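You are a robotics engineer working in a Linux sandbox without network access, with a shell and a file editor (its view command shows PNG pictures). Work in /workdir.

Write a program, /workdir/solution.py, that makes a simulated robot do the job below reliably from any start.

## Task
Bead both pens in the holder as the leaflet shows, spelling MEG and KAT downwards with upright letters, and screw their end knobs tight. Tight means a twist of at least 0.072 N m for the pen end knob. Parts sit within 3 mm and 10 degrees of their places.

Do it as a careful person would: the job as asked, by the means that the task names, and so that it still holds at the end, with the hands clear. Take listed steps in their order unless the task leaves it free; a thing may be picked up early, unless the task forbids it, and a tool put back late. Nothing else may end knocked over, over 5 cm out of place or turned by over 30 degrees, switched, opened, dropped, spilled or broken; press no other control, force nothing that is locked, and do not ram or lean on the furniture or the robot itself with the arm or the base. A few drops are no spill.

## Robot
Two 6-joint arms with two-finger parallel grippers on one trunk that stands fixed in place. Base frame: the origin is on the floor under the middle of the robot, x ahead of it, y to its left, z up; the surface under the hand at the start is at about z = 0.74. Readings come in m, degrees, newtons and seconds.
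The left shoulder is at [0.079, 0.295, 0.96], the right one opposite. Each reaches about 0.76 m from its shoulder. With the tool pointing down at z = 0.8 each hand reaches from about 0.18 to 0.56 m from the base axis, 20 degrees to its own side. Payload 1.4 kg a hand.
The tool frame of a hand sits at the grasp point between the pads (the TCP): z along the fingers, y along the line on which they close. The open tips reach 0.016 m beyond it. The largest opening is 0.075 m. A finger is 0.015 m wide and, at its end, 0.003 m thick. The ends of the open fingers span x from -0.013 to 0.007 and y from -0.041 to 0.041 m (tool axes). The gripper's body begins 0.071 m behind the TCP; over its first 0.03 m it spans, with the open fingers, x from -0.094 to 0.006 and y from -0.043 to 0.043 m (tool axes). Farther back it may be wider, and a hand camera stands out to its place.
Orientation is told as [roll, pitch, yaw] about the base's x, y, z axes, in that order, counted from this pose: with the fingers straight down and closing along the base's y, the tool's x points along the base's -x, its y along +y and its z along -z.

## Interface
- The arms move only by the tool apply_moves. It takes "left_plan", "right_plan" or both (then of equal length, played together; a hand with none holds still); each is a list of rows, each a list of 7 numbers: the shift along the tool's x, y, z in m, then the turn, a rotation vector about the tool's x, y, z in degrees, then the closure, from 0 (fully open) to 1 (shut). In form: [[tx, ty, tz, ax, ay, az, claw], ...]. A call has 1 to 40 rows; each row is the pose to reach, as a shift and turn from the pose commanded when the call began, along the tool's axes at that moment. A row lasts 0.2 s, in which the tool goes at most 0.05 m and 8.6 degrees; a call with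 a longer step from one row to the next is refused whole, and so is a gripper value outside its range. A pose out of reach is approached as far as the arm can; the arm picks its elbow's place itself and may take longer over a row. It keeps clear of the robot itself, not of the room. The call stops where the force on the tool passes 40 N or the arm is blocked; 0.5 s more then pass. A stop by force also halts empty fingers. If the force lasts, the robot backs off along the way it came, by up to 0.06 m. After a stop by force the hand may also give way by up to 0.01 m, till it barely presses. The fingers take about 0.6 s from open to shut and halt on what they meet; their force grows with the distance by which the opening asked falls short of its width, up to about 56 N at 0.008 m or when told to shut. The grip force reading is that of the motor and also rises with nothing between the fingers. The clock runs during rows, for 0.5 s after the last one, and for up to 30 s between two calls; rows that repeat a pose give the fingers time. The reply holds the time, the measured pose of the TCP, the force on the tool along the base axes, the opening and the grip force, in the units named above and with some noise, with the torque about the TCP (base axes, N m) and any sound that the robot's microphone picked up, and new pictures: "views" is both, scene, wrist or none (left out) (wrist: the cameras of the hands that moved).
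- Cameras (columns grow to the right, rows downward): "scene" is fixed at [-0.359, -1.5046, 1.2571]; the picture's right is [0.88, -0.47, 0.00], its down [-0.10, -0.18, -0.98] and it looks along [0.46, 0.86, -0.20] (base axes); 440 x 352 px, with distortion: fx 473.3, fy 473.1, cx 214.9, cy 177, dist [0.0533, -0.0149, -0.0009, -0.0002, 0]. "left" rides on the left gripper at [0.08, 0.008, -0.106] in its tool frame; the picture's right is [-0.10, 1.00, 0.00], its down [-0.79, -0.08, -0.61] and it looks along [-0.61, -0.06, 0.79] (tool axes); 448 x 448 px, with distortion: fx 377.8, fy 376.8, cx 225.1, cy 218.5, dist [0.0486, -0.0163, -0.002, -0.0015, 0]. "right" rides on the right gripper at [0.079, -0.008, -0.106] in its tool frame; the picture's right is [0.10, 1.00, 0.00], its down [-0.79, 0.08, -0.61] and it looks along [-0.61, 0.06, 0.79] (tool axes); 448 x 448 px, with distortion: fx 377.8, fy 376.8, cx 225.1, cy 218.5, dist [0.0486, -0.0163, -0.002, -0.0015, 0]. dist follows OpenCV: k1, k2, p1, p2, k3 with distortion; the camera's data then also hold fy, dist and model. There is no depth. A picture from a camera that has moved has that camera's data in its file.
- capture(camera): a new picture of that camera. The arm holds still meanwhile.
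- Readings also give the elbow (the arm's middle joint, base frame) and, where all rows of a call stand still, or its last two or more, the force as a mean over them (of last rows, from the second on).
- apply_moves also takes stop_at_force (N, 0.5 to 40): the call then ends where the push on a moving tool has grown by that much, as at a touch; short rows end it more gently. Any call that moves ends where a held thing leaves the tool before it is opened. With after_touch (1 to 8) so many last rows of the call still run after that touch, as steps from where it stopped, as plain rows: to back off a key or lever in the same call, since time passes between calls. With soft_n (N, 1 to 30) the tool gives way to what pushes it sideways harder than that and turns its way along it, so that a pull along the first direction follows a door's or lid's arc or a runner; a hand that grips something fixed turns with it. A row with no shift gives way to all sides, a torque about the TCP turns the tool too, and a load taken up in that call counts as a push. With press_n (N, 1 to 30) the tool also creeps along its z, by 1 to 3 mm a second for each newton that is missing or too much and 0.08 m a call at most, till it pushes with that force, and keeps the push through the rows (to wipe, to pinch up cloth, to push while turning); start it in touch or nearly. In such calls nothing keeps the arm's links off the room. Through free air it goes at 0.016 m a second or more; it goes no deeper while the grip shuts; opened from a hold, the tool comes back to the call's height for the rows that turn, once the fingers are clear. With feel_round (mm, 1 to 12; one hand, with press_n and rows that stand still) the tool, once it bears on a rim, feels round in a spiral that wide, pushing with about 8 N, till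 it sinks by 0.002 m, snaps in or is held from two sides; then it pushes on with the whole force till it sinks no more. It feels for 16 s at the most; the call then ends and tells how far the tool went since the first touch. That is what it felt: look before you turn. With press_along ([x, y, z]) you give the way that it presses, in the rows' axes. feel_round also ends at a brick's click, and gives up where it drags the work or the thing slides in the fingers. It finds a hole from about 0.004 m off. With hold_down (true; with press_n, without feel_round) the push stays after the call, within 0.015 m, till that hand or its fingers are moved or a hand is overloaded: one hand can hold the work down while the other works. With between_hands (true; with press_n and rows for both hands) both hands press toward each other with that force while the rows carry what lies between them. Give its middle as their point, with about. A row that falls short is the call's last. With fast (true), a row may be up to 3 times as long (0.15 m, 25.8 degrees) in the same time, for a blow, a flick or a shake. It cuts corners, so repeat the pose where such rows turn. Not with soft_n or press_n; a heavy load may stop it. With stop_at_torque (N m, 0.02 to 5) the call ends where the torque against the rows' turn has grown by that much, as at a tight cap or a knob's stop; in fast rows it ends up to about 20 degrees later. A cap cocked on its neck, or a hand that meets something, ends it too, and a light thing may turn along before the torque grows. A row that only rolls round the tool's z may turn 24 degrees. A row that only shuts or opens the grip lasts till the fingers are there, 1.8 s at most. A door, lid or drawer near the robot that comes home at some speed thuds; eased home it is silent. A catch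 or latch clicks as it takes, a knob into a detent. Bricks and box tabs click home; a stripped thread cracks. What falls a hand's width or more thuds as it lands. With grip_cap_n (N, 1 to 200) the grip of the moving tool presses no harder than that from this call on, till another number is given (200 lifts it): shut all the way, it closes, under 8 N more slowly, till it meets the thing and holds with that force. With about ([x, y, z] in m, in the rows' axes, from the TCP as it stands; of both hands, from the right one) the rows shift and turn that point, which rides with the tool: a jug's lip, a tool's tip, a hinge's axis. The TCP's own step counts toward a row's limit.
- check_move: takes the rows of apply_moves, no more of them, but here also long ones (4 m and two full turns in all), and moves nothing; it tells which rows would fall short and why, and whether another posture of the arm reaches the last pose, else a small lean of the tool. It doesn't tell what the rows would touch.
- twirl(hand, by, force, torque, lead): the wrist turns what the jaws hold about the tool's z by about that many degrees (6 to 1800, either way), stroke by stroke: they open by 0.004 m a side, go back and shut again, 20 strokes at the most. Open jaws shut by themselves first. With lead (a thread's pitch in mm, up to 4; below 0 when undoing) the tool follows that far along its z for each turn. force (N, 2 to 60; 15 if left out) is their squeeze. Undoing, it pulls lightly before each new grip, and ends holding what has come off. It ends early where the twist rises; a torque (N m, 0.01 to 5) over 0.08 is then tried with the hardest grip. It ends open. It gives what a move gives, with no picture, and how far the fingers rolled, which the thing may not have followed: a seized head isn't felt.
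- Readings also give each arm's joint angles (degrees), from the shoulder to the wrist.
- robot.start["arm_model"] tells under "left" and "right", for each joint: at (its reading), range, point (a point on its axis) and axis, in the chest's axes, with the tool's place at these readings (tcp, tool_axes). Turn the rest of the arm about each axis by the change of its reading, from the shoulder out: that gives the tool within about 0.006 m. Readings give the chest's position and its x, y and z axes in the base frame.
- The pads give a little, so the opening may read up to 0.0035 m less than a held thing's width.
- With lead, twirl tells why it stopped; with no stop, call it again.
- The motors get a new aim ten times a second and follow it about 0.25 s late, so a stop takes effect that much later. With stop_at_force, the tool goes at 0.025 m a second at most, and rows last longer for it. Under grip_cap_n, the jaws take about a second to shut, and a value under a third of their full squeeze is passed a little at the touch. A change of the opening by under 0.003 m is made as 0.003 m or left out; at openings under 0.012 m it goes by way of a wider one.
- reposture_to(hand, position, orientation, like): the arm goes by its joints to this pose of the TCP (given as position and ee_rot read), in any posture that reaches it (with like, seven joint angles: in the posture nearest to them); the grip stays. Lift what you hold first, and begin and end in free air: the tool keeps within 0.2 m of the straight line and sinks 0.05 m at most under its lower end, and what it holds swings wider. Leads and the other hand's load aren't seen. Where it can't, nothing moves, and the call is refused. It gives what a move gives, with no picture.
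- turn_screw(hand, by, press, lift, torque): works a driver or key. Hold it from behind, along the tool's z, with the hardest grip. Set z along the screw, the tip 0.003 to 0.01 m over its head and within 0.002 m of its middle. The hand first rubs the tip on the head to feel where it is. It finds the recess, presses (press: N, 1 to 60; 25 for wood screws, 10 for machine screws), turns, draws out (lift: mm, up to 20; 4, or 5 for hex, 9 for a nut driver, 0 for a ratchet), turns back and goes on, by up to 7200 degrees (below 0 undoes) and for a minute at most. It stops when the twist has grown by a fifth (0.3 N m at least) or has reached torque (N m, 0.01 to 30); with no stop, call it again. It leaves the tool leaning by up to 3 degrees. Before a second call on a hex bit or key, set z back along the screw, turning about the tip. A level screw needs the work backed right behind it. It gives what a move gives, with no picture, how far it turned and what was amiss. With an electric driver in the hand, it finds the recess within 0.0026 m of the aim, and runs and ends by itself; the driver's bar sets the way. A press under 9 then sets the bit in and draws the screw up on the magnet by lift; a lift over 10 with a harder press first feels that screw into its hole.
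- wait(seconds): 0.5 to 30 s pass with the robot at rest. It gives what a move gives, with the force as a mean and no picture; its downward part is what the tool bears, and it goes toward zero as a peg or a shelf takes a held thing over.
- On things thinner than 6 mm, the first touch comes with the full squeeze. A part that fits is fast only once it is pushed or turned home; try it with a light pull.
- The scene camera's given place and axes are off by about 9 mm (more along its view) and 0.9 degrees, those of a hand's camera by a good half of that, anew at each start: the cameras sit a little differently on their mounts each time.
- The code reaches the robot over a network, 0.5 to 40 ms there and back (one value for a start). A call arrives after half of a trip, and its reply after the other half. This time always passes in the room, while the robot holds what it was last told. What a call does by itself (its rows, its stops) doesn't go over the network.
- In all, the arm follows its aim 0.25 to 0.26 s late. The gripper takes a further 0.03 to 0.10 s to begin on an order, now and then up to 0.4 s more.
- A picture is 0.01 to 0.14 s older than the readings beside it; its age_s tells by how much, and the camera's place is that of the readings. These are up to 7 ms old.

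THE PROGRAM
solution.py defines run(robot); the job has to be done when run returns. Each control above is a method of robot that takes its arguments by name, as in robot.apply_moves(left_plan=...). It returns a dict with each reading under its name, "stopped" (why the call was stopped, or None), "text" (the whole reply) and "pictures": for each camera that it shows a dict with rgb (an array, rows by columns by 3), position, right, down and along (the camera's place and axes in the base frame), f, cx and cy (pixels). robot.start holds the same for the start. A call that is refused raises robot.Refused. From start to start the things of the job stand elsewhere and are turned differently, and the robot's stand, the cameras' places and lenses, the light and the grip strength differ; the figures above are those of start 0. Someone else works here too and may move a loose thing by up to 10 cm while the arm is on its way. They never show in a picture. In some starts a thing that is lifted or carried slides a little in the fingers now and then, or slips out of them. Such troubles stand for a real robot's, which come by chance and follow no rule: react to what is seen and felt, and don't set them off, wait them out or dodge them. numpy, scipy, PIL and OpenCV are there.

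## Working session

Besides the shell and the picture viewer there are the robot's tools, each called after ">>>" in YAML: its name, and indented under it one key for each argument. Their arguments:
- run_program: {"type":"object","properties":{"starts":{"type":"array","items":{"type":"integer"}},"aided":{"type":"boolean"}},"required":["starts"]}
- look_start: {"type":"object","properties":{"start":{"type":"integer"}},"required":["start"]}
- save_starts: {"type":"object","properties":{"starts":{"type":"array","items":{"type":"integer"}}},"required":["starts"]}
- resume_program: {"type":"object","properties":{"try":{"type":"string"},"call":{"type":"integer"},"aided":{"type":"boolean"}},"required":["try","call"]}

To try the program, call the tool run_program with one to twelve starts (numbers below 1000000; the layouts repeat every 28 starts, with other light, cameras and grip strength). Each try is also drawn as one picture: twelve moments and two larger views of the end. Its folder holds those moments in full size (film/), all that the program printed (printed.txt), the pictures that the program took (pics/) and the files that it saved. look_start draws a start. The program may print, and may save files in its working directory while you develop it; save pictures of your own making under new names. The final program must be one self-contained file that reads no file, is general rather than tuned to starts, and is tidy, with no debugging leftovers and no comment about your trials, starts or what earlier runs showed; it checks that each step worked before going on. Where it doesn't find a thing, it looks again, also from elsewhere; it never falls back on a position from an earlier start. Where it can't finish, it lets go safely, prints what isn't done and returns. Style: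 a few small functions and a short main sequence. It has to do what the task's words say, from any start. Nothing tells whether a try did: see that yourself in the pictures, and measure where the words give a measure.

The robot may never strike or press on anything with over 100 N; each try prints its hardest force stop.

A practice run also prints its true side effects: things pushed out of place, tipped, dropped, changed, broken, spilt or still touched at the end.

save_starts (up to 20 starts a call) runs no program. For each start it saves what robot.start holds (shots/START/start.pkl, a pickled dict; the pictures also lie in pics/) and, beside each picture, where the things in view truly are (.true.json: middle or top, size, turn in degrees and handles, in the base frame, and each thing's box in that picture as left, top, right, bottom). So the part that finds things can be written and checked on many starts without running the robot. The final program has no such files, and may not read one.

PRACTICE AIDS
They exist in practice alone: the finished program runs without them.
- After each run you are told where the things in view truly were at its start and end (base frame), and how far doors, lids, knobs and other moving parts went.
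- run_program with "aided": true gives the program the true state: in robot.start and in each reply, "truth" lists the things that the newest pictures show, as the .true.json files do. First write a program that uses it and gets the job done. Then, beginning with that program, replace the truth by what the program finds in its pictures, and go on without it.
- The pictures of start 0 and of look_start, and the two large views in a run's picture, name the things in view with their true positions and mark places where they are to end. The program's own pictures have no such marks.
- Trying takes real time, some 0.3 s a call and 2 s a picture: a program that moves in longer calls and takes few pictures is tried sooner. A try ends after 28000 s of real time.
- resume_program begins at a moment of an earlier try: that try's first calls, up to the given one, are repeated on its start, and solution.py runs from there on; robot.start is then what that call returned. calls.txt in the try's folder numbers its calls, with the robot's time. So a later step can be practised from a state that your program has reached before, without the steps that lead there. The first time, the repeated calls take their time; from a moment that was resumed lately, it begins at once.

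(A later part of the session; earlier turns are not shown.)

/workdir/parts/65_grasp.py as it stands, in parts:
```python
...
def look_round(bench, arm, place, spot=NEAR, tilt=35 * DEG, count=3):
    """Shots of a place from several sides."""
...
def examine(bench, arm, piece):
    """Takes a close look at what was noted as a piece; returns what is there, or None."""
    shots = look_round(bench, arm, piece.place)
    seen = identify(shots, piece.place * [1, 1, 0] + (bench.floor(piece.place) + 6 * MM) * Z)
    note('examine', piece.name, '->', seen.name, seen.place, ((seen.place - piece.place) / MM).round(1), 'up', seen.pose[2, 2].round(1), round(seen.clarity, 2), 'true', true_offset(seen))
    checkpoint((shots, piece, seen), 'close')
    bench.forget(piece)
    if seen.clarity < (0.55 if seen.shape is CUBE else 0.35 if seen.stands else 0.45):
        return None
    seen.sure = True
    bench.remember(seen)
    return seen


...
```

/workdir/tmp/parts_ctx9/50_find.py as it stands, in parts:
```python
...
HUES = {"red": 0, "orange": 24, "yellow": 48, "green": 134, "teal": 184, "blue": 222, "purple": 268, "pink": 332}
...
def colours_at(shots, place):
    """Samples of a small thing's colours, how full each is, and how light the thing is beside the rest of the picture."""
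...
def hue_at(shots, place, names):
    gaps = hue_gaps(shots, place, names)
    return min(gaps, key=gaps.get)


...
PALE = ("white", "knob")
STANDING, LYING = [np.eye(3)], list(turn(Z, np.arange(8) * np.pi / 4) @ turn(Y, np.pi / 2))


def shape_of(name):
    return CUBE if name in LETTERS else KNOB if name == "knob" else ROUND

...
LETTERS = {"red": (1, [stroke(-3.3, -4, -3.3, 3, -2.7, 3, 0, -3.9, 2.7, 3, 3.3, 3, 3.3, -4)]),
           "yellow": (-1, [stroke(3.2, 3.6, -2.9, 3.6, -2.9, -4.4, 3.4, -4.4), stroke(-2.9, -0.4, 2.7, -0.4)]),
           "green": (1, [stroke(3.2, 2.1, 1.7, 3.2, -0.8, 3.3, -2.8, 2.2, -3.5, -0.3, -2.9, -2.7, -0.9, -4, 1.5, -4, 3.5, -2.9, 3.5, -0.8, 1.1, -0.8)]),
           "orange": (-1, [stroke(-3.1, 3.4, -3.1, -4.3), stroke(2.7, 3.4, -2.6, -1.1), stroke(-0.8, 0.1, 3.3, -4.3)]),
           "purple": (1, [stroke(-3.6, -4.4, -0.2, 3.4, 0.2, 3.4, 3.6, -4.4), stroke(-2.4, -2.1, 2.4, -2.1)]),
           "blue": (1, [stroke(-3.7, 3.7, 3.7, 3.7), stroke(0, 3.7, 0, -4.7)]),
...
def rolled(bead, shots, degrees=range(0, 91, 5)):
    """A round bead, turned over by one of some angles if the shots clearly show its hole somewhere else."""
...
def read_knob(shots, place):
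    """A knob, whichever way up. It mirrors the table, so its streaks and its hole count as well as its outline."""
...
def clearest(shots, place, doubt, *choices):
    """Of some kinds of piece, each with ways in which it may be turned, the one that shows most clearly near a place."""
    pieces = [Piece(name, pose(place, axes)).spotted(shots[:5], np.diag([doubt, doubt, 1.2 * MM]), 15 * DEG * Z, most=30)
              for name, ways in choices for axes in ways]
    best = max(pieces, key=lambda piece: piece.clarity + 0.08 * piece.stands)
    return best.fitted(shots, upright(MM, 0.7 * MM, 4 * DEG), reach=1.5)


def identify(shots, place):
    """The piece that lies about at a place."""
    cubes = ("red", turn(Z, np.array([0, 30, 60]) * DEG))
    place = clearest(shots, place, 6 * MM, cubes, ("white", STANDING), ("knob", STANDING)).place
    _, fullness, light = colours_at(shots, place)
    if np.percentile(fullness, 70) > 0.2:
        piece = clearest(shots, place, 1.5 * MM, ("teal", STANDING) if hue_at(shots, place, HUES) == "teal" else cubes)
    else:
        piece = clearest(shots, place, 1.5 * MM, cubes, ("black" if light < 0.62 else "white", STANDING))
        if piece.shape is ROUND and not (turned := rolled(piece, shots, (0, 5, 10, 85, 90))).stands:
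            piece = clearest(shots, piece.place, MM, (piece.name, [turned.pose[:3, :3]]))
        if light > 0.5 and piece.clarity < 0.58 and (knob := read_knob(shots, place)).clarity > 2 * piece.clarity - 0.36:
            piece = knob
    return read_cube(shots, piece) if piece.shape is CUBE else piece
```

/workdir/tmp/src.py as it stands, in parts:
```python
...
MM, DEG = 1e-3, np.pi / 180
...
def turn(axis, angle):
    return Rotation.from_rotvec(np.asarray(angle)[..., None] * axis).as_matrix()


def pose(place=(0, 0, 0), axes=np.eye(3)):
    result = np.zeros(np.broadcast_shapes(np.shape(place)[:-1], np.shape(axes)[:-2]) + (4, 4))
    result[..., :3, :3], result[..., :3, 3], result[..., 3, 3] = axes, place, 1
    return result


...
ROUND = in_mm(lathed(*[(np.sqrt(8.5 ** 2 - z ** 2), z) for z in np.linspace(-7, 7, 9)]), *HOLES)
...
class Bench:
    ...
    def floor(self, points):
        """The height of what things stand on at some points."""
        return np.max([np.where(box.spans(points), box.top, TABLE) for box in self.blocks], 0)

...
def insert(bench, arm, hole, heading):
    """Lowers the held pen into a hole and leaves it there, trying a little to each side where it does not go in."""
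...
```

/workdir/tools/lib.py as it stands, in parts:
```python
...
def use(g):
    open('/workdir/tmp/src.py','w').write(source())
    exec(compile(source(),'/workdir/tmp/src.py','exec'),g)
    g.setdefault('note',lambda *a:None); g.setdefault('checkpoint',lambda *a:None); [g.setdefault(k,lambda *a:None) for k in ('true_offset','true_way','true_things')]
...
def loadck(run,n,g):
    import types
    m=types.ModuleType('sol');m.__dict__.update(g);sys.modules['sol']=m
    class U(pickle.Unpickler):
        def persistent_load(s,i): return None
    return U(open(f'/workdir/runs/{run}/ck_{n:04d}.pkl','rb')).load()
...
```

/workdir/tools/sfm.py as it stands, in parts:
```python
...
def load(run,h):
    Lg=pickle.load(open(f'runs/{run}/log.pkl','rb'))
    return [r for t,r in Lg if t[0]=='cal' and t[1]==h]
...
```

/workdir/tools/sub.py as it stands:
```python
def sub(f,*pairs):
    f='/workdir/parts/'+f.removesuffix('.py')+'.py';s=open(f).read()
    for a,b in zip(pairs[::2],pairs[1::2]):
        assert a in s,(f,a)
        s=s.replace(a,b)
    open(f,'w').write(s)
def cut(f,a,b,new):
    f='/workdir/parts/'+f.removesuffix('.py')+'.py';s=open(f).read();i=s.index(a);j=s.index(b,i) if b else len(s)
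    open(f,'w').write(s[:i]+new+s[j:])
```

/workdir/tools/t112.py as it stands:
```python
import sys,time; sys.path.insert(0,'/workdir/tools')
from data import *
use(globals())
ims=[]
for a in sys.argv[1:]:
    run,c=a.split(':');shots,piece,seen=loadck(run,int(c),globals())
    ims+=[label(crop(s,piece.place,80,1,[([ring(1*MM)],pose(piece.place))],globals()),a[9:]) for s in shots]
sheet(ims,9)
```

```bash
cd /workdir && cat > tools/ed.py <<'EOF'
from sub import *
sub('50_find.py','''def identify(shots, place):
    """The piece that lies about at a place."""
    cubes = ("red", turn(Z, np.array([0, 30, 60]) * DEG))
    place = clearest(shots, place, 6 * MM, cubes, ("white", STANDING), ("knob", STANDING)).place
    _, fullness, light = colours_at(shots, place)
    if np.percentile(fullness, 70) > 0.2:
        piece = clearest(shots, place, 1.5 * MM, ("teal", STANDING) if hue_at(shots, place, HUES) == "teal" else cubes)
    else:
        piece = clearest(shots, place, 1.5 * MM, cubes, ("black" if light < 0.62 else "white", STANDING))
        if piece.shape is ROUND and not (turned := rolled(piece, shots, (0, 5, 10, 85, 90))).stands:
            piece = clearest(shots, piece.place, MM, (piece.name, [turned.pose[:3, :3]]))
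        if light > 0.5 and piece.clarity < 0.58 and (knob := read_knob(shots, place)).clarity > 2 * piece.clarity - 0.36:
            piece = knob
''','''def locate(shots, place):
    return clearest(shots, place, 6 * MM, ANY_CUBE, ("white", STANDING), ("knob", STANDING)).place


def reconciled(shots, place):
    """Shots that disagree about a piece's place, each shifted so that they agree, and that place."""
    places, moved = np.array([locate([shot], place) for shot in shots]), [copy(shot) for shot in shots]
    for shot, own in zip(moved, places):
        shot.tool = pose(places.mean(0) - own) @ shot.tool
    return moved, places.mean(0)


def identify(shots, place):
    """The piece that lies about at a place."""
    place = locate(shots, place)
    _, fullness, light = colours_at(shots, place)
    if np.percentile(fullness, 70) > 0.2:
        piece = clearest(shots, place, 1.5 * MM, ("teal", STANDING) if hue_at(shots, place, HUES) == "teal" else ANY_CUBE)
    else:
        piece = clearest(shots, place, 1.5 * MM, ANY_CUBE, ("black" if light < 0.62 else "white", STANDING))
        if piece.shape is ROUND and not (turned := rolled(piece, shots, (0, 5, 10, 85, 90))).stands:
            piece = clearest(shots, piece.place, MM, (piece.name, [turned.pose[:3, :3]]))
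        if light > 0.5 and piece.clarity < 0.58:
            knob = read_knob(shots, place)
            piece = knob if knob.clarity > 2 * piece.clarity - (0.36 if knob.stands else 0.16) else piece
''')
sub('50_find.py','''turn(Y, np.pi / 2))


def shape_of''','''turn(Y, np.pi / 2))
ANY_CUBE = "red", turn(Z, np.array([0, 30, 60]) * DEG)


def shape_of''')
EOF
cd tools && python ed.py && cd .. && cat > tools/t118.py <<'EOF'
"""the weak close looks, plain and reconciled"""
import sys,time; sys.path.insert(0,'/workdir/tools')
from data import *
use(globals())
out=pickle.load(open('/workdir/tmp/closelist.pkl','rb'))
for o in out:
    if o[2]==o[5] and o[6]>=(.6 if o[2] in LETTERS else .45): continue
    shots,piece,seen=loadck(o[0],o[1],globals())
    place=np.r_[piece.place[:2],.746 if o[9] is None else o[9][2]-.001]
    a=identify(shots,place)
    mv,p=reconciled(shots,place);b=identify(mv,p)
    f=lambda q:f"{q.name} {q.clarity:.2f} up {q.pose[2,2]:.1f}"
    print(o[0][:3],o[0][9:],o[1],o[2],o[3],'was',o[5],o[6],'| plain',f(a),'| rec',f(b),[round(float(np.linalg.norm(m.eye-s.eye)/MM)) for m,s in zip(mv,shots)],piece.place[:2].round(2),flush=True)
EOF
time python tools/t118.py
```

```text
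027 79 332 green 0 was blue 0.03 | plain knob 0.02 up 1.0 | rec knob -0.01 up 1.0 [3, 6, 3] [ 0.37 -0.31]
027 79 356 None None was orange 0.24 | plain yellow 0.24 up 0.0 | rec yellow 0.28 up 1.0 [12, 4, 9] [ 0.66 -0.42]
027 79 539 None None was yellow 0.77 | plain yellow 0.77 up 0.0 | rec yellow 0.78 up 0.0 [1, 2, 1] [ 0.29 -0.08]
027 79 735 None None was red 0.74 | plain red 0.75 up 0.0 | rec red 0.76 up 0.0 [1, 3, 2] [ 0.29 -0.08]
027 79 1297 black 0 was black 0.42 | plain black 0.40 up 1.0 | rec black 0.39 up 1.0 [1, 1, 1] [0.7  0.04]
027 84 424 None None was white 0.34 | plain white 0.39 up 1.0 | rec white 0.40 up 1.0 [3, 1, 2] [ 0.56 -0.43]
027 84 603 None None was knob 0.32 | plain white 0.37 up 1.0 | rec white 0.35 up 1.0 [1, 4, 5] [ 0.56 -0.43]
027 94 649 knob 0 was black 0.47 | plain knob 0.65 up 1.0 | rec black 0.50 up 1.0 [4, 2, 5] [ 0.65 -0.01]
027 94 904 None None was yellow 0.15 | plain yellow 0.15 up 0.0 | rec orange 0.18 up 0.0 [3, 4, 2] [ 0.47 -0.28]
029 103 177 black 0 was knob 0.17 | plain knob 0.17 up 1.0 | rec knob 0.18 up 1.0 [2, 5, 6] [ 0.55 -0.08]
029 103 626 None None was knob 0.19 | plain knob 0.19 up 0.0 | rec yellow 0.20 up 0.0 [19, 10, 9] [ 0.64 -0.42]
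029 121 189 white 0 was blue 0.41 | plain blue 0.42 up 1.0 | rec blue 0.43 up 1.0 [1, 2, 1] [0.31 0.09]
029 122 885 knob 0 was knob 0.41 | plain knob 0.41 up 1.0 | rec knob 0.42 up 1.0 [2, 2, 0] [ 0.33 -0.12]
029 85 433 None None was knob 0.12 | plain knob 0.12 up 1.0 | rec knob 0.06 up 1.0 [10, 6, 6] [0.56 0.1 ]
029 85 464 None None was yellow 0.24 | plain yellow 0.24 up 0.0 | rec white 0.37 up 0.1 [8, 16, 9] [ 0.5  -0.38]
029 85 470 None None was yellow 0.27 | plain yellow 0.27 up 0.0 | rec white 0.44 up 0.1 [10, 19, 9] [ 0.54 -0.38]
029 85 476 None None was yellow 0.14 | plain yellow 0.14 up 1.0 | rec yellow 0.24 up 1.0 [11, 12, 6] [ 0.63 -0.37]
029 87 123 white 0 was knob 0.27 | plain white 0.28 up 1.0 | rec white 0.28 up 1.0 [2, 2, 1] [0.37 0.11]
029 87 129 None None was knob 0.1 | plain knob 0.10 up 0.0 | rec yellow 0.26 up 0.0 [11, 19, 18] [0.53 0.32]
029 87 475 None None was orange 0.19 | plain orange 0.00 up 1.0 | rec orange 0.00 up 1.0 [0, 0, 0] [0.5  0.31]
029 95 849 None None was knob 0.29 | plain knob 0.29 up 0.0 | rec knob 0.25 up 1.0 [8, 7, 14] [0.77 0.44]
029 95 971 None None was knob 0.01 | plain knob 0.01 up 1.0 | rec knob 0.03 up 1.0 [3, 11, 8] [ 0.69 -0.08]
029 95 1129 None None was knob 0.04 | plain knob 0.04 up 1.0 | rec knob 0.04 up 1.0 [5, 13, 8] [ 0.7  -0.08]
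029 95 1135 knob 0 was knob 0.38 | plain knob 0.38 up 1.0 | rec knob 0.39 up 1.0 [4, 2, 4] [0.49 0.04]
032 107 674 white 0 was knob 0.24 | plain white 0.23 up 1.0 | rec white 0.71 up 1.0 [9, 1, 8] [ 0.37 -0.19]
032 107 680 knob 0 was knob 0.36 | plain knob 0.33 up 1.0 | rec knob 0.72 up 1.0 [10, 2, 11] [ 0.47 -0.26]
032 107 693 None None was orange 0.3 | plain orange 0.30 up 0.0 | rec yellow 0.34 up 1.0 [9, 3, 12] [ 0.65 -0.42]
032 107 762 white 0 was knob 0.22 | plain white 0.21 up 1.0 | rec white 0.71 up 1.0 [9, 2, 8] [ 0.37 -0.19]
032 107 774 knob 0 was knob 0.27 | plain knob 0.27 up 1.0 | rec knob 0.62 up 1.0 [13, 5, 12] [0.37 0.02]
032 108 525 white 0 was knob 0.24 | plain white 0.39 up 1.0 | rec purple 0.40 up -1.0 [13, 13, 14] [ 0.34 -0.29]
032 108 531 None None was knob 0.13 | plain yellow 0.16 up 0.0 | rec yellow 0.17 up 0.0 [5, 12, 11] [ 0.42 -0.33]
032 108 619 white 0 was knob 0.15 | plain white 0.38 up 1.0 | rec white 0.37 up 1.0 [7, 15, 8] [ 0.34 -0.29]
032 108 625 None None was knob 0.15 | plain knob 0.31 up 0.0 | rec orange 0.22 up -1.0 [1, 12, 12] [ 0.41 -0.33]
032 108 631 None None was knob 0.34 | plain white 0.29 up 0.1 | rec orange 0.39 up 0.0 [6, 7, 7] [ 0.49 -0.48]
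032 108 818 white 0 was knob 0.22 | plain white 0.38 up 1.0 | rec green 0.36 up 0.0 [9, 4, 13] [ 0.34 -0.29]
032 108 824 None None was knob 0.3 | plain knob 0.30 up 0.0 | rec yellow 0.30 up 1.0 [15, 2, 14] [ 0.63 -0.37]
032 108 830 None None was knob 0.36 | plain white 0.31 up 0.1 | rec yellow 0.39 up 0.0 [8, 6, 8] [ 0.49 -0.48]
032 108 923 white 0 was knob 0.13 | plain white 0.38 up 1.0 | rec orange 0.40 up 0.0 [17, 5, 15] [ 0.34 -0.29]
032 108 929 None None was knob 0.14 | plain yellow 0.21 up 0.0 | rec yellow 0.22 up 0.0 [2, 12, 12] [ 0.41 -0.34]
032 108 935 None None was knob 0.35 | plain knob 0.39 up 0.0 | rec yellow 0.38 up 0.0 [5, 6, 6] [ 0.49 -0.48]
032 108 1034 white 0 was knob 0.24 | plain white 0.42 up 1.0 | rec white 0.43 up 0.1 [15, 7, 11] [ 0.34 -0.29]
032 108 1127 white 0 was knob 0.23 | plain white 0.37 up 1.0 | rec white 0.40 up 1.0 [10, 7, 16] [ 0.34 -0.29]
032 108 1133 None None was knob 0.17 | plain knob 0.17 up 1.0 | rec black 0.17 up 0.1 [6, 2, 7] [ 0.41 -0.34]
032 110 346 None None was knob 0.0 | plain knob 0.00 up 1.0 | rec knob 0.00 up 1.0 [1, 2, 2] [ 0.28 -0.06]
032 123 538 white 0 was knob 0.74 | plain white 0.52 up 1.0 | rec white 0.55 up 1.0 [5, 4, 4] [ 0.76 -0.05]
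032 123 619 white 0 was knob 0.73 | plain white 0.51 up 1.0 | rec white 0.54 up 1.0 [4, 0, 4] [ 0.76 -0.05]
032 123 742 white 0 was knob 0.7 | plain white 0.51 up 1.0 | rec white 0.54 up 1.0 [5, 3, 3] [ 0.76 -0.05]
032 123 829 white 0 was knob 0.72 | plain white 0.51 up 1.0 | rec white 0.55 up 1.0 [5, 1, 5] [ 0.76 -0.05]
032 123 855 None None was orange 0.12 | plain orange 0.12 up 0.0 | rec orange 0.35 up 0.0 [14, 5, 18] [ 0.68 -0.27]
032 123 861 None None was yellow 0.18 | plain yellow 0.20 up -1.0 | rec knob 0.31 up 0.0 [15, 12, 3] [ 0.56 -0.23]
032 123 867 None None was orange 0.17 | plain yellow 0.18 up 0.0 | rec orange 0.31 up 0.0 [7, 18, 12] [ 0.53 -0.23]
032 123 873 None None was orange 0.26 | plain orange 0.26 up 0.0 | rec white 0.32 up 1.0 [15, 12, 17] [ 0.55 -0.32]
032 123 879 None None was orange 0.16 | plain orange 0.16 up 0.0 | rec white 0.33 up 1.0 [15, 10, 18] [ 0.59 -0.32]
032 123 885 None None was knob 0.37 | plain white 0.28 up 0.1 | rec yellow 0.23 up 0.0 [7, 8, 15] [ 0.55 -0.39]
032 123 959 white 0 was knob 0.73 | plain white 0.50 up 1.0 | rec white 0.52 up 1.0 [4, 1, 4] [ 0.76 -0.05]
032 123 991 None None was red 0.17 | plain red 0.17 up 0.0 | rec red 0.20 up -1.0 [10, 7, 10] [ 0.68 -0.32]
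032 123 1083 white 0 was knob 0.65 | plain white 0.49 up 1.0 | rec white 0.52 up 1.0 [5, 2, 4] [ 0.76 -0.05]
032 123 1170 white 0 was knob 0.7 | plain white 0.53 up 1.0 | rec white 0.55 up 1.0 [5, 2, 5] [ 0.76 -0.05]
032 123 1202 None None was yellow 0.22 | plain yellow 0.22 up 0.0 | rec yellow 0.28 up 1.0 [7, 7, 8] [ 0.68 -0.27]
032 123 1209 None None was yellow 0.45 | plain yellow 0.45 up -1.0 | rec yellow 0.50 up 0.0 [13, 5, 8] [ 0.53 -0.23]
032 123 1216 None None was orange 0.13 | plain orange 0.13 up 0.0 | rec white 0.30 up 0.1 [20, 11, 19] [ 0.55 -0.32]
032 123 1222 None None was red 0.11 | plain red 0.12 up 0.0 | rec white 0.34 up 0.1 [21, 9, 19] [ 0.59 -0.32]
032 123 1228 None None was knob 0.38 | plain knob 0.38 up 0.0 | rec orange 0.32 up 0.0 [5, 10, 15] [ 0.55 -0.39]
032 37 297 blue 0 was blue 0.28 | plain blue 0.28 up 1.0 | rec blue 0.28 up 1.0 [2, 3, 2] [0.33 0.2 ]
032 46 126 white 0 was knob 0.04 | plain knob 0.04 up 1.0 | rec knob 0.06 up 1.0 [13, 3, 10] [0.59 0.09]
032 46 671 knob 0 was white 0.42 | plain knob 0.47 up 1.0 | rec white 0.43 up 0.1 [2, 1, 2] [0.57 0.03]
032 96 176 black 0 was black 0.4 | plain black 0.40 up 1.0 | rec black 0.49 up 1.0 [5, 4, 1] [0.45 0.07]
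real	5m23.988s
user	8m30.089s
sys	0m10.231s
```

```bash
cd /workdir && python tools/t112.py 027_start84:424 027_start84:603 032_start108:631 032_start108:619 032_start108:818 032_start108:1034; grep -n "piece\|examine" runs/027_start84/notes.txt | grep -n "0.56\|0.55" | cut -c1-150 | head
```

```text
9:19:[64] piece knob [ 0.505  -0.1598  0.7553] up 1.0 0.56
11:21:[64] piece knob [ 0.557  -0.429   0.7469] up 0.0 0.56
14:24:[64] piece knob [ 0.507  -0.0455  0.7562] up 1.0 0.52
22:83:[154]   left rod [-0.6  2.4  0.7] 0.51 piece [0. 0. 0.] 0.56
24:89:[159]   left rod [-1.4  0.2  1.3] 0.49 piece [0. 0. 0.] 0.55
34:129:[209]   left rod [ 1.3  0.7 -1.8] 0.54 piece [0. 0. 0.] 0.56
37:136:[213]   right rod [-3.2  2.7 -2.2] 0.55 piece [-2.4  1.5 -1.4] 0.6
46:181:[275]   right rod [ 1.3 -0.6 -2.1] 0.6 piece [-1.5  1.2 -1.9] 0.56
62:235:[399] piece knob [ 0.5058 -0.1601  0.7547] up 1.0 0.56
66:239:[399] piece knob [ 0.559  -0.4304  0.7456] up 0.0 0.44
```

View /workdir/tmp/a.png

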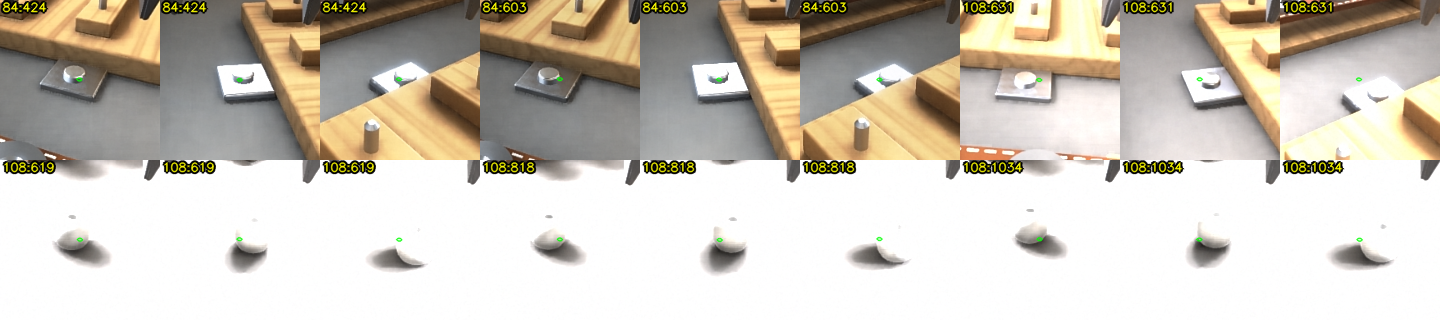

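```bash
cd /workdir && cat > tools/ed.py <<'EOF'
from sub import *
sub('65_grasp.py','''    shots = look_round(bench, arm, piece.place)
    seen = identify(shots, piece.place * [1, 1, 0] + (bench.floor(piece.place) + 6 * MM) * Z)
''','''    shots, place = look_round(bench, arm, piece.place), piece.place * [1, 1, 0] + (bench.floor(piece.place) + 6 * MM) * Z
    seen = identify(shots, place)
    if seen.clarity < 0.45 and (other := identify(*reconciled(shots, place))).clarity > 0.58:
        seen = other
''')
EOF
cd tools && python ed.py && cd .. && cat tools/dev.py | head -120; grep -n "STEP\|\] twist\|pinch\|centred\|sits" runs/032_start49/notes.txt | cut -c1-260 | sed -n 12,90p
```

```text
# ================= development wrapper (not part of the final program)
import pickle as _pk, time as _tm, os as _os, traceback as _tb, builtins as _bi
np.set_printoptions(precision=4, suppress=True, linewidth=220)
class _Rec:
    def __init__(s, robot):
        s._r = robot; s.start = robot.start; s.Refused = robot.Refused; s.log = [('start', {}, robot.start)]; s.notes = []; s.file = open('log.tmp', 'wb')
    def __getattr__(s, name):
        def call(*a, **k):
            r = getattr(s._r, name)(*a, **k)
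            q = dict(r); q['pictures'] = {c: dict(p, rgb=cv2.imencode('.png', p['rgb'])[1].tobytes()) for c, p in r.get('pictures', {}).items()}
            _pk.dump((name, k, q), s.file); s.log.append((name, k, q)); s.log[-3:-2] = [e if e[0] == 'start' else None for e in s.log[-3:-2]]
            return r
        return call
_REC = None
def note(*a):
    _REC.notes.append(f'[{len(_REC.log)-1 + _BASE}] ' + ' '.join(str(x) for x in a)); open('notes.txt', 'a').write(_REC.notes[-1] + '\n')
import sys as _sys, types as _ty
def _register():
    m = _ty.ModuleType('sol'); m.__dict__.update(globals()); _sys.modules['sol'] = m
    for c in list(globals().values()):
        if isinstance(c, type) and c.__module__ == globals().get('__name__', 'builtins') and c.__name__ in ('Arm', 'Shot', 'Box', 'Piece', 'Bench', 'Pen', 'Grasp', 'Trouble'): c.__module__ = 'sol'
class _P(_pk.Pickler):
    def persistent_id(s, o): return 'robot' if isinstance(o, _Rec) else None
class _U(_pk.Unpickler):
    def persistent_load(s, i): return _REC
def checkpoint(obj, tag=''):
    _register(); n = len(_REC.log)-1 + _BASE - (tag == 'survey')
    _P(open(f'ck_{n:04d}.pkl', 'wb')).dump(obj); note('checkpoint', tag)
def restore(run, n):
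    global _BASE
    _register(); _BASE = n; _REC.log[0][1]['base'] = n
    return _U(open(f'/workdir/runs/{run}/ck_{n:04d}.pkl', 'rb')).load()
def true_offset(piece):
    key = piece.name + ' pen' if piece.shape is PEN else 'knob' if piece.name == 'knob' else piece.name + ' '
    place = piece.point(PEN_LENGTH / 2) if piece.shape is PEN else piece.place
    T = [t for n, k, r in _REC.log[-1:] for t in r.get('truth', []) if key in t['name'] and (piece.shape is PEN or not t['name'].endswith('pen'))]
    if not T: return None
    t = min(T, key=lambda t: np.linalg.norm(t['centre'] - place))
    return ((t['centre'] - place) / MM).round(), 'yaw', t['yaw'], round(yaw_of(piece.pose) / DEG), 'tilt', t['tilt'], round(np.arccos(np.clip(piece.pose[2, 2], -1, 1)) / DEG)
def _truths(): return [t for n, k, r in _REC.log[-2:] for t in r.get('truth', [])]
def true_way(held, pen):
    key = 'knob' if held.name == 'knob' else held.name + ' '
    P = [t for t in _truths() if t['name'] == pen.name + ' pen']; B = [t for t in _truths() if key in t['name'] and not t['name'].endswith('pen')]
    if not P or not B: return None
    b = min(B, key=lambda t: np.linalg.norm(t['centre'] - held.place)); p = P[-1]
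    socket = np.array(p['centre'])
    return (np.r_[socket[:2] - b['centre'][:2], p['foot_top_z'][1] - b['foot_top_z'][0]] / MM).round(), 'yaw', b['yaw'], 'tilt', b['tilt'], p['tilt']
def true_things(pen):
    T = {(t['name'], round(t['centre'][2], 2)): t for t in _truths() if np.hypot(*(t['centre'] - pen.place)[:2]) < .02}
    return [(t['name'].split()[0], t['foot_top_z'][0], t['yaw'], t['tilt']) for t in sorted(T.values(), key=lambda t: t['centre'][2])]
def final_report(bench):
    if 'truth' not in _REC.start: return
    park(bench)
    for pen in bench.pens.values():
        arm = bench.left
        travel(bench, arm, viewpoints(bench, arm, pen.point(.12), FAR, 45 * DEG, bench.heading)[0]); arm.look()
        note('RESULT', pen.name, true_things(pen))
def truth(name):
    return [t for n, k, r in _REC.log[-1:] for t in r.get('truth', []) if name in t['name']]
Shot.__getstate__ = lambda s: {k: v for k, v in s.__dict__.items() if k not in ('grey', 'slopes', 'clear')}
_BASE = 0
_run = run
def run(robot):
    global _REC
    _REC = _Rec(robot); t0 = _tm.time()
    try:
        globals().get('experiment', _run)(_REC)
    except Exception:
        note(_tb.format_exc()); _bi.print(_tb.format_exc()[-500:])
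    finally:
        _REC.file.close(); f = open('log.tmp', 'rb'); _REC.log[1:] = [_pk.load(f) for _ in _REC.log[1:]]; _os.remove('log.tmp')
        for n, k, r in _REC.log:
            for p in r.get('pictures', {}).values():
                if not isinstance(p['rgb'], bytes): p['rgb'] = cv2.imencode('.png', p['rgb'])[1].tobytes()
        _pk.dump(_REC.log, open('log.pkl', 'wb'))
        open('notes.txt', 'w').write('\n'.join(_REC.notes) + '\n')
        _bi.print('real', round(_tm.time() - t0), 's;', __import__('resource').getrusage(0).ru_maxrss // 1024, 'MB; pictures', sum(len(r.get('pictures', {})) for n, k, r in _REC.log))
def true_look(arm, place):
    if 'truth' not in _REC.start: return None
    arm.look()
    return [(t[0][:2], t[1], t[2]) for t in true_things(Piece('x', pose(place)))]
266:[311] STEP the blue bead onto the teal pen
320:[375] sits blue [-0.9 -0.3  0.2] 0.45 piece 0.68 bare 0.21 true (array([ 0., -1., -1.]), 'yaw', -83.0, 6, 'tilt', 1, 1)
321:[375] checkpoint sits
322:[375] STEP the yellow bead onto the pink pen
358:[414] sits yellow [ 0.7  1.1 -1.7] 0.36 piece 0.63 bare 0.07 true (array([-1., -2.,  2.]), 'yaw', -173.0, 6, 'tilt', 2, 1)
359:[414] checkpoint sits
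360:[414] STEP the purple bead onto the teal pen
397:[459] sits purple [0.2 0.1 0.4] 0.43 piece 0.57 bare 0.42 true (array([-0., -0., -1.]), 'yaw', -111.0, -20, 'tilt', 2, 1)
398:[459] checkpoint sits
399:[459] STEP the red bead onto the pink pen
435:[494] sits red [ 2.1  2.4 -1.9] 0.31 piece 0.66 bare 0.15 true (array([-1., -2.,  2.]), 'yaw', -173.0, 6, 'tilt', 1, 1)
436:[494] checkpoint sits
437:[494] STEP the orange bead onto the teal pen
491:[565] sits orange [ 3.8 -1.7 -2.7] 0.27 piece 0.66 bare 0.09 true (array([-4., -1.,  4.]), 'yaw', -179.0, 0, 'tilt', 2, 2)
492:[565] checkpoint sits
493:[565] STEP the white bead onto the pink pen
536:[611] sits white [ 1.6  1.8 -0.5] 0.4 piece 0.54 bare 0.0 true (array([-2., -3.,  1.]), 'yaw', 74.0, -1, 'tilt', 1, 2)
537:[611] checkpoint sits
538:[611] STEP the black bead onto the teal pen
579:[657] sits black [ 1.6 -2.  -3. ] 0.32 piece 0.44 bare -0.11 true (array([-1.,  1.,  4.]), 'yaw', -65.0, -1, 'tilt', 1, 3)
580:[657] checkpoint sits
581:[657] STEP a knob tight onto the pink pen
631:[723] twist 0 0.026 [('pi', 0.746, -90.0), ('wh', 0.824, 112.0), ('gr', 0.838, -173.0), ('ye', 0.852, -173.0), ('re', 0.866, -173.0), ('wh', 0.88, 75.0), ('pe', 0.898, -37.0)]
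660:[871] twist 200 0.14 [('pi', 0.746, -101.0), ('wh', 0.824, 97.0), ('gr', 0.838, 170.0), ('ye', 0.852, 169.0), ('re', 0.866, 168.0), ('wh', 0.88, 55.0), ('pe', 0.894, -94.0)]
663:[887] twist 200 0.158 [('pi', 0.746, -103.0), ('wh', 0.824, 95.0), ('gr', 0.838, 168.0), ('ye', 0.852, 167.0), ('re', 0.866, 166.0), ('wh', 0.88, 52.0), ('pe', 0.894, -106.0)]
666:[903] twist 200 0.159 [('pi', 0.746, -105.0), ('wh', 0.824, 93.0), ('gr', 0.838, 165.0), ('ye', 0.852, 164.0), ('re', 0.866, 162.0), ('wh', 0.88, 48.0), ('pe', 0.894, -114.0)]
668:[907]   centred [('pi', 0.749, -89.0), ('wh', 0.827, 109.0), ('gr', 0.841, -179.0), ('ye', 0.855, 180.0), ('re', 0.868, 178.0), ('wh', 0.882, 64.0), ('pe', 0.896, -98.0)]
669:[909] STEP a knob tight onto the teal pen
713:[977] twist 0 0.021 [('te', 0.746, -91.0), ('bl', 0.824, -107.0), ('bl', 0.838, -85.0), ('pu', 0.852, -114.0), ('or', 0.866, -180.0), ('bl', 0.88, -65.0), ('pe', 0.898, 80.0)]
742:[1136] twist 200 0.132 [('te', 0.746, -99.0), ('bl', 0.824, -122.0), ('bl', 0.838, -102.0), ('pu', 0.852, -132.0), ('or', 0.866, 163.0), ('bl', 0.88, -80.0), ('pe', 0.894, 18.0)]
745:[1152] twist 200 0.161 [('te', 0.746, -100.0), ('bl', 0.824, -124.0), ('bl', 0.838, -104.0), ('pu', 0.852, -134.0), ('or', 0.866, 160.0), ('bl', 0.88, -83.0), ('pe', 0.894, 4.0)]
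748:[1168] twist 200 0.18 [('te', 0.746, -102.0), ('bl', 0.824, -126.0), ('bl', 0.838, -107.0), ('pu', 0.852, -138.0), ('or', 0.866, 157.0), ('bl', 0.88, -87.0), ('pe', 0.894, -10.0)]
750:[1172]   centred [('te', 0.746, -85.0), ('bl', 0.824, -110.0), ('bl', 0.838, -91.0), ('pu', 0.852, -121.0), ('or', 0.866, 173.0), ('bl', 0.88, -71.0), ('pe', 0.894, 7.0)]
751:[1174] STEP the letters on the pink pen square
756:[1187]   pinch 9 0.0141 [('pi', 0.746, -89.0), ('wh', 0.824, 108.0), ('gr', 0.838, -179.0), ('ye', 0.852, 179.0), ('re', 0.866, 178.0), ('wh', 0.88, 64.0), ('pe', 0.894, -98.0)]
757:[1189]   pinch 200 0.0134 [('pi', 0.746, -89.0), ('wh', 0.824, 108.0), ('gr', 0.838, -179.0), ('ye', 0.852, 179.0), ('re', 0.866, 178.0), ('wh', 0.88, 64.0), ('pe', 0.894, -98.0)]
758:[1192]   pinched [('pi', 0.746, -90.0), ('wh', 0.824, 108.0), ('gr', 0.838, -180.0), ('ye', 0.852, 179.0), ('re', 0.866, 177.0), ('wh', 0.88, 63.0), ('pe', 0.893, -99.0)]
759:[1192] STEP the letters on the teal pen square
764:[1207]   pinch 9 0.0186 [('te', 0.746, -87.0), ('bl', 0.824, -111.0), ('bl', 0.838, -92.0), ('pu', 0.852, -123.0), ('or', 0.866, 171.0), ('bl', 0.88, -73.0), ('pe', 0.894, 5.0)]
765:[1209]   pinch 200 0.0179 [('te', 0.746, -87.0), ('bl', 0.824, -111.0), ('bl', 0.838, -92.0), ('pu', 0.852, -123.0), ('or', 0.866, 171.0), ('bl', 0.88, -73.0), ('pe', 0.894, 5.0)]
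766:[1212]   pinched [('te', 0.746, -87.0), ('bl', 0.824, -111.0), ('bl', 0.838, -92.0), ('pu', 0.852, -123.0), ('or', 0.866, 171.0), ('bl', 0.88, -73.0), ('pe', 0.894, 5.0)]
770:[1224]   pinch 9 0.0189 [('te', 0.746, -90.0), ('bl', 0.824, -114.0), ('bl', 0.838, -95.0), ('pu', 0.852, -126.0), ('or', 0.866, 168.0), ('bl', 0.88, -76.0), ('pe', 0.894, 2.0)]
771:[1226]   pinch 200 0.0182 [('te', 0.747, -90.0), ('bl', 0.824, -114.0), ('bl', 0.838, -95.0), ('pu', 0.852, -126.0), ('or', 0.866, 169.0), ('bl', 0.88, -75.0), ('pe', 0.894, 2.0)]
772:[1229]   pinched [('te', 0.746, -90.0), ('bl', 0.824, -114.0), ('bl', 0.838, -95.0), ('pu', 0.852, -126.0), ('or', 0.866, 168.0), ('bl', 0.879, -76.0), ('pe', 0.893, 2.0)]
776:[1241]   pinch 9 0.0189 [('te', 0.746, -90.0), ('bl', 0.824, -114.0), ('bl', 0.837, -95.0), ('pu', 0.851, -125.0), ('or', 0.865, 169.0), ('bl', 0.879, -75.0), ('pe', 0.893, 2.0)]
777:[1243]   pinch 200 0.0182 [('te', 0.746, -90.0), ('bl', 0.824, -114.0), ('bl', 0.838, -95.0), ('pu', 0.852, -125.0), ('or', 0.866, 169.0), ('bl', 0.88, -75.0), ('pe', 0.893, 2.0)]
778:[1246]   pinched [('te', 0.746, -90.0), ('bl', 0.824, -114.0), ('bl', 0.838, -95.0), ('pu', 0.852, -125.0), ('or', 0.865, 169.0), ('bl', 0.879, -75.0), ('pe', 0.893, 2.0)]
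783:[1264]   pinch 9 0.0189 [('te', 0.746, -90.0), ('bl', 0.823, -114.0), ('bl', 0.837, -95.0), ('pu', 0.851, -125.0), ('or', 0.865, 169.0), ('bl', 0.879, -75.0), ('pe', 0.893, 2.0)]
784:[1266]   pinch 200 0.0182 [('te', 0.746, -90.0), ('bl', 0.823, -114.0), ('bl', 0.837, -95.0), ('pu', 0.851, -125.0), ('or', 0.865, 169.0), ('bl', 0.879, -75.0), ('pe', 0.893, 2.0)]
785:[1269]   pinched [('te', 0.746, -90.0), ('bl', 0.824, -114.0), ('bl', 0.838, -95.0), ('pu', 0.852, -125.0), ('or', 0.865, 169.0), ('bl', 0.879, -75.0), ('pe', 0.893, 2.0)]
789:[1279]   pinch 9 0.0186 [('te', 0.746, -90.0), ('bl', 0.823, -114.0), ('bl', 0.837, -95.0), ('pu', 0.851, -125.0), ('or', 0.865, 169.0), ('bl', 0.879, -75.0), ('pe', 0.893, 2.0)]
790:[1281]   pinch 200 0.0182 [('te', 0.746, -90.0), ('bl', 0.823, -114.0), ('bl', 0.837, -95.0), ('pu', 0.851, -125.0), ('or', 0.865, 169.0), ('bl', 0.879, -75.0), ('pe', 0.893, 2.0)]
791:[1284]   pinched [('te', 0.746, -90.0), ('bl', 0.824, -114.0), ('bl', 0.838, -95.0), ('pu', 0.852, -126.0), ('or', 0.866, 169.0), ('bl', 0.88, -75.0), ('pe', 0.894, 2.0)]
795:[1298]   pinch 9 0.0186 [('te', 0.746, -90.0), ('bl', 0.824, -114.0), ('bl', 0.837, -94.0), ('pu', 0.851, -125.0), ('or', 0.865, 169.0), ('bl', 0.879, -75.0), ('pe', 0.893, 3.0)]
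796:[1300]   pinch 200 0.0182 [('te', 0.746, -90.0), ('bl', 0.824, -114.0), ('bl', 0.838, -94.0), ('pu', 0.852, -125.0), ('or', 0.865, 169.0), ('bl', 0.879, -75.0), ('pe', 0.893, 3.0)]
797:[1303]   pinched [('te', 0.746, -90.0), ('bl', 0.824, -114.0), ('bl', 0.838, -94.0), ('pu', 0.852, -125.0), ('or', 0.866, 169.0), ('bl', 0.88, -75.0), ('pe', 0.893, 3.0)]
802:[1316]   pinch 9 0.0192 [('te', 0.746, -90.0), ('bl', 0.823, -114.0), ('bl', 0.837, -94.0), ('pu', 0.851, -125.0), ('or', 0.865, 169.0), ('bl', 0.879, -75.0), ('pe', 0.893, 2.0)]
803:[1318]   pinch 200 0.0182 [('te', 0.746, -90.0), ('bl', 0.823, -114.0), ('bl', 0.837, -95.0), ('pu', 0.851, -125.0), ('or', 0.865, 169.0), ('bl', 0.879, -75.0), ('pe', 0.893, 2.0)]
804:[1321]   pinched [('te', 0.746, -90.0), ('bl', 0.824, -114.0), ('bl', 0.838, -94.0), ('pu', 0.852, -125.0), ('or', 0.866, 169.0), ('bl', 0.88, -75.0), ('pe', 0.893, 2.0)]
808:[1339]   pinch 9 0.0186 [('te', 0.746, -90.0), ('bl', 0.824, -115.0), ('bl', 0.838, -95.0), ('pu', 0.852, -126.0), ('or', 0.866, 168.0), ('bl', 0.88, -76.0), ('pe', 0.894, 2.0)]
809:[1341]   pinch 200 0.0182 [('te', 0.746, -90.0), ('bl', 0.823, -115.0), ('bl', 0.837, -95.0), ('pu', 0.851, -126.0), ('or', 0.865, 168.0), ('bl', 0.879, -76.0), ('pe', 0.893, 2.0)]
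810:[1344]   pinched [('te', 0.746, -90.0), ('bl', 0.824, -114.0), ('bl', 0.838, -95.0), ('pu', 0.852, -126.0), ('or', 0.866, 168.0), ('bl', 0.879, -76.0), ('pe', 0.893, 2.0)]
814:[1354]   pinch 9 0.0189 [('te', 0.746, -90.0), ('bl', 0.823, -114.0), ('bl', 0.837, -94.0), ('pu', 0.851, -125.0), ('or', 0.865, 169.0), ('bl', 0.879, -75.0), ('pe', 0.893, 3.0)]
815:[1356]   pinch 200 0.0182 [('te', 0.746, -90.0), ('bl', 0.823, -114.0), ('bl', 0.837, -95.0), ('pu', 0.851, -125.0), ('or', 0.865, 169.0), ('bl', 0.879, -75.0), ('pe', 0.893, 3.0)]
816:[1359]   pinched [('te', 0.746, -90.0), ('bl', 0.824, -114.0), ('bl', 0.838, -95.0), ('pu', 0.852, -125.0), ('or', 0.866, 169.0), ('bl', 0.879, -75.0), ('pe', 0.893, 3.0)]
821:[1378]   pinch 9 0.0189 [('te', 0.746, -90.0), ('bl', 0.824, -114.0), ('bl', 0.837, -94.0), ('pu', 0.851, -125.0), ('or', 0.865, 169.0), ('bl', 0.879, -75.0), ('pe', 0.893, 3.0)]
822:[1380]   pinch 200 0.0182 [('te', 0.746, -90.0), ('bl', 0.824, -114.0), ('bl', 0.837, -94.0), ('pu', 0.851, -125.0), ('or', 0.865, 169.0), ('bl', 0.879, -75.0), ('pe', 0.893, 3.0)]
823:[1383]   pinched [('te', 0.746, -90.0), ('bl', 0.824, -114.0), ('bl', 0.838, -94.0), ('pu', 0.852, -125.0), ('or', 0.866, 169.0), ('bl', 0.879, -75.0), ('pe', 0.893, 3.0)]
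827:[1400]   pinch 9 0.0186 [('te', 0.746, -90.0), ('bl', 0.823, -114.0), ('bl', 0.837, -94.0), ('pu', 0.851, -125.0), ('or', 0.865, 169.0), ('bl', 0.879, -75.0), ('pe', 0.893, 3.0)]
828:[1402]   pinch 200 0.0182 [('te', 0.746, -90.0), ('bl', 0.823, -114.0), ('bl', 0.837, -94.0), ('pu', 0.851, -125.0), ('or', 0.865, 169.0), ('bl', 0.879, -75.0), ('pe', 0.893, 3.0)]
829:[1405]   pinched [('te', 0.746, -90.0), ('bl', 0.824, -114.0), ('bl', 0.838, -95.0), ('pu', 0.852, -125.0), ('or', 0.866, 169.0), ('bl', 0.879, -75.0), ('pe', 0.893, 3.0)]
833:[1423]   pinch 9 0.0189 [('te', 0.746, -90.0), ('bl', 0.823, -114.0), ('bl', 0.837, -94.0), ('pu', 0.851, -125.0), ('or', 0.865, 169.0), ('bl', 0.879, -75.0), ('pe', 0.893, 3.0)]
834:[1425]   pinch 200 0.0182 [('te', 0.746, -90.0), ('bl', 0.823, -114.0), ('bl', 0.837, -94.0), ('pu', 0.851, -125.0), ('or', 0.865, 169.0), ('bl', 0.879, -75.0), ('pe', 0.893, 3.0)]
835:[1428]   pinched [('te', 0.746, -90.0), ('bl', 0.824, -114.0), ('bl', 0.838, -94.0), ('pu', 0.852, -125.0), ('or', 0.865, 169.0), ('bl', 0.879, -75.0), ('pe', 0.893, 3.0)]
840:[1444]   pinch 9 0.0186 [('te', 0.746, -90.0), ('bl', 0.823, -114.0), ('bl', 0.837, -94.0), ('pu', 0.851, -125.0), ('or', 0.865, 169.0), ('bl', 0.879, -75.0), ('pe', 0.893, 3.0)]
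841:[1446]   pinch 200 0.0182 [('te', 0.746, -90.0), ('bl', 0.823, -114.0), ('bl', 0.837, -94.0), ('pu', 0.851, -125.0), ('or', 0.865, 169.0), ('bl', 0.879, -75.0), ('pe', 0.893, 3.0)]
842:[1449]   pinched [('te', 0.746, -90.0), ('bl', 0.824, -114.0), ('bl', 0.838, -94.0), ('pu', 0.852, -125.0), ('or', 0.866, 169.0), ('bl', 0.879, -75.0), ('pe', 0.893, 3.0)]
846:[1461]   pinch 9 0.0186 [('te', 0.746, -90.0), ('bl', 0.823, -114.0), ('bl', 0.837, -94.0), ('pu', 0.851, -125.0), ('or', 0.865, 169.0), ('bl', 0.879, -75.0), ('pe', 0.893, 3.0)]
847:[1463]   pinch 200 0.0182 [('te', 0.746, -90.0), ('bl', 0.823, -114.0), ('bl', 0.837, -94.0), ('pu', 0.851, -125.0), ('or', 0.865, 169.0), ('bl', 0.879, -75.0), ('pe', 0.893, 3.0)]
```

```bash
cd /workdir && sed -n 360,397p runs/032_start49/notes.txt | cut -c1-200; echo; grep -h "\] sits" runs/03[2]_*/notes.txt runs/029_*/notes.txt runs/027_*/notes.txt | grep -v "white\|black" | python3 -c "
import sys,re
L=[]
for l in sys.stdin:
    m=re.search(r\"'yaw', (-?[\d.]+), (-?\d+)\",l)
    if m: L.append((round((float(m[1])+45)%90-45),(int(m[2])+45)%90-45))
print(len(L)); print(sorted(L))"
```

```text
[414] STEP the purple bead onto the teal pen
[414] checkpoint step
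[415]   grasp left purple 9.7 h/t/r/twist/lean [-83.  40.   0.  40.  40.]
[415]   grasp right purple 8.0 h/t/r/twist/lean [77. 35.  0. 30. 35.]
[415]   views right [(81, 45, 1.3), (41, 40, 3.2), (51, 60, 2.3)]
[421]   read [('purple', 3, np.float64(1.0), 48), ('purple', 3, np.float64(-1.0), 26), ('blue', 43, np.float64(-1.0), 19)]
[421] examine purple -> purple [0.5712 0.0172 0.7446] [-0.2  4.1 -0.9] up 1.0 0.79 true (array([-1., -6.,  2.]), 'yaw', -43.0, 48, 'tilt', 0, 0)
[421] checkpoint close
[421]   grasp right purple 7.9 h/t/r/twist/lean [78. 35.  0. 30. 35.]
[421] travel right [0.57  0.013 0.77 ] gap 4
[423] pick purple [-1.3  1.   1.5] 0.7 0.79
[431]   at [-1.3 -0.3  0.1] [6.7, 0.5, 6.9]
[432]   shut 9 0.0182 10.9
[433]   shut 200 0.0176 54.7
[435] hold purple [ 2.3  0.  10.9] moved [0.5 0.  0.6 0.  0.  0. ] 0.27 0.0176 true (array([-1., -7., -0.]), 'yaw', -41.0, 78, 'tilt', 1, 1)
[436]   views left [(-53, 55, 1.3)]
[438] hold purple [ 2.2  0.2 10.8] moved [-0.   0.1 -0.1  0.   0.   0. ] 0.36 0.0176 true (array([-3., -2., -0.]), 'yaw', -112.0, 7, 'tilt', 0, 0)
[439]   fingers [-0.7 -0.5 -2.7]
[439]   right rod [ 1.3  1.5 -1.9] 0.57 piece [0. 0. 0.] 0.36
[439]   left rod [-2.2 -1.6 -2.7] 0.61 piece [-3.5 -2.5 -2.8] 0.59
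[439]  way [  2.2   1.7 -12. ] misfit 0 true (array([  4.,   1., -12.]), 'yaw', -112.0, 'tilt', 0, 1)
[439] checkpoint sighted
[447] hold purple [ 2.1  0.2 10.9] moved [-0.1  0.   0.1  0.   0.   0. ] 0.34 0.0176 true (array([-2., -1.,  0.]), 'yaw', -112.0, 7, 'tilt', 0, 0)
[448]   fingers [ 0.   0.  -3.6]
[448]   right rod [ 1.8  1.2 -1.8] 0.57 piece [0. 0. 0.] 0.34
[448]   left rod [-1.8 -1.4 -2.8] 0.57 piece [-3.3 -2.3 -2.3] 0.57
[448]  way [ 0.7 -0.  -4.4] misfit 0 true (array([ 2., -1., -4.]), 'yaw', -112.0, 'tilt', 0, 1)
[448] checkpoint sighted
[449] lower [-0.5 -0.6 -1.6] [5.3, 4.3, 0.8] False
[450] hold purple [ 2.1  0.2 11.1] moved [-0.1  0.   0.2  0.   0.   0. ] 0.25 0.0173 true (array([-4., -0.,  0.]), 'yaw', -111.0, 7, 'tilt', 0, 0)
[451]   fingers [ 0.4  0.3 -3.6]
[451]   right rod [ 0.9  0.7 -0.3] 0.47 piece [0. 0. 0.] 0.25
[451]   left rod [-2.4 -1.1 -2.9] 0.62 piece [-1.3 -0.9 -2.9] 0.34
[451]  way [-2.5 -0.1 16.7] misfit 0 true (array([ 3., -1., 16.]), 'yaw', -111.0, 'tilt', 0, 2)
[451] checkpoint sighted
[453] lower [0.7 1.2 2.8] [-1.8, -3.2, 1.0] False
[455]   views right [(35, 45, 1.0), (95, 50, 1.0)]
[459] sits purple [0.2 0.1 0.4] 0.43 piece 0.57 bare 0.42 true (array([-0., -0., -1.]), 'yaw', -111.0, -20, 'tilt', 2, 1)

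131
[(-38, -39), (-38, -39), (-38, -39), (-38, -38), (-38, -38), (-36, -36), (-35, -11), (-32, 3), (-27, 2), (-26, 5), (-21, -20), (-20, 2), (-20, 6), (-20, 7), (-15, -1), (-11, -2), (-2, -9), (-2, -2), (-1, -2), (-1, -1), (-1, -1), (0, -2), (0, -2), (0, -2), (0, -2), (0, -1), (0, -1), (0, -1), (0, -1), (0, -1), (0, -1), (0, 0), (0, 0), (0, 0), (0, 0), (0, 0), (0, 0), (0, 0), (0, 3), (1, -1), (1, 0), (1, 1), (1, 1), (1, 1), (2, 1), (6, 4), (6, 4), (6, 5), (6, 5), (6, 5), (6, 5), (6, 5), (6, 5), (6, 5), (6, 5), (6, 5), (6, 6), (6, 6), (6, 6), (6, 7), (7, 5), (7, 5), (7, 5), (7, 5), (7, 5), (7, 5), (7, 5), (7, 5), (7, 5), (7, 5), (7, 5), (7, 5), (7, 5), (7, 5), (7, 5), (7, 6), (7, 6), (7, 6), (7, 6), (7, 6), (7, 6), (7, 6), (7, 6), (7, 6), (7, 6), (7, 6), (7, 6), (7, 6), (7, 6), (7, 6), (7, 6), (7, 6), (7, 6), (7, 6), (7, 7), (7, 7), (7, 7), (7, 7), (7, 7), (7, 7), (7, 7), (7, 7), (7, 7), (7, 7), (7, 7), (7, 7), (7, 8), (7, 8), (7, 8), (7, 8), (7, 8), (7, 8), (7, 8), (7, 8), (7, 10), (7, 13), (8, 6), (8, 6), (8, 7), (8, 7), (8, 7), (8, 7), (8, 8), (8, 9), (8, 9), (8, 11), (10, 5), (10, 9), (14, 17), (16, 16), (40, -2)]
```

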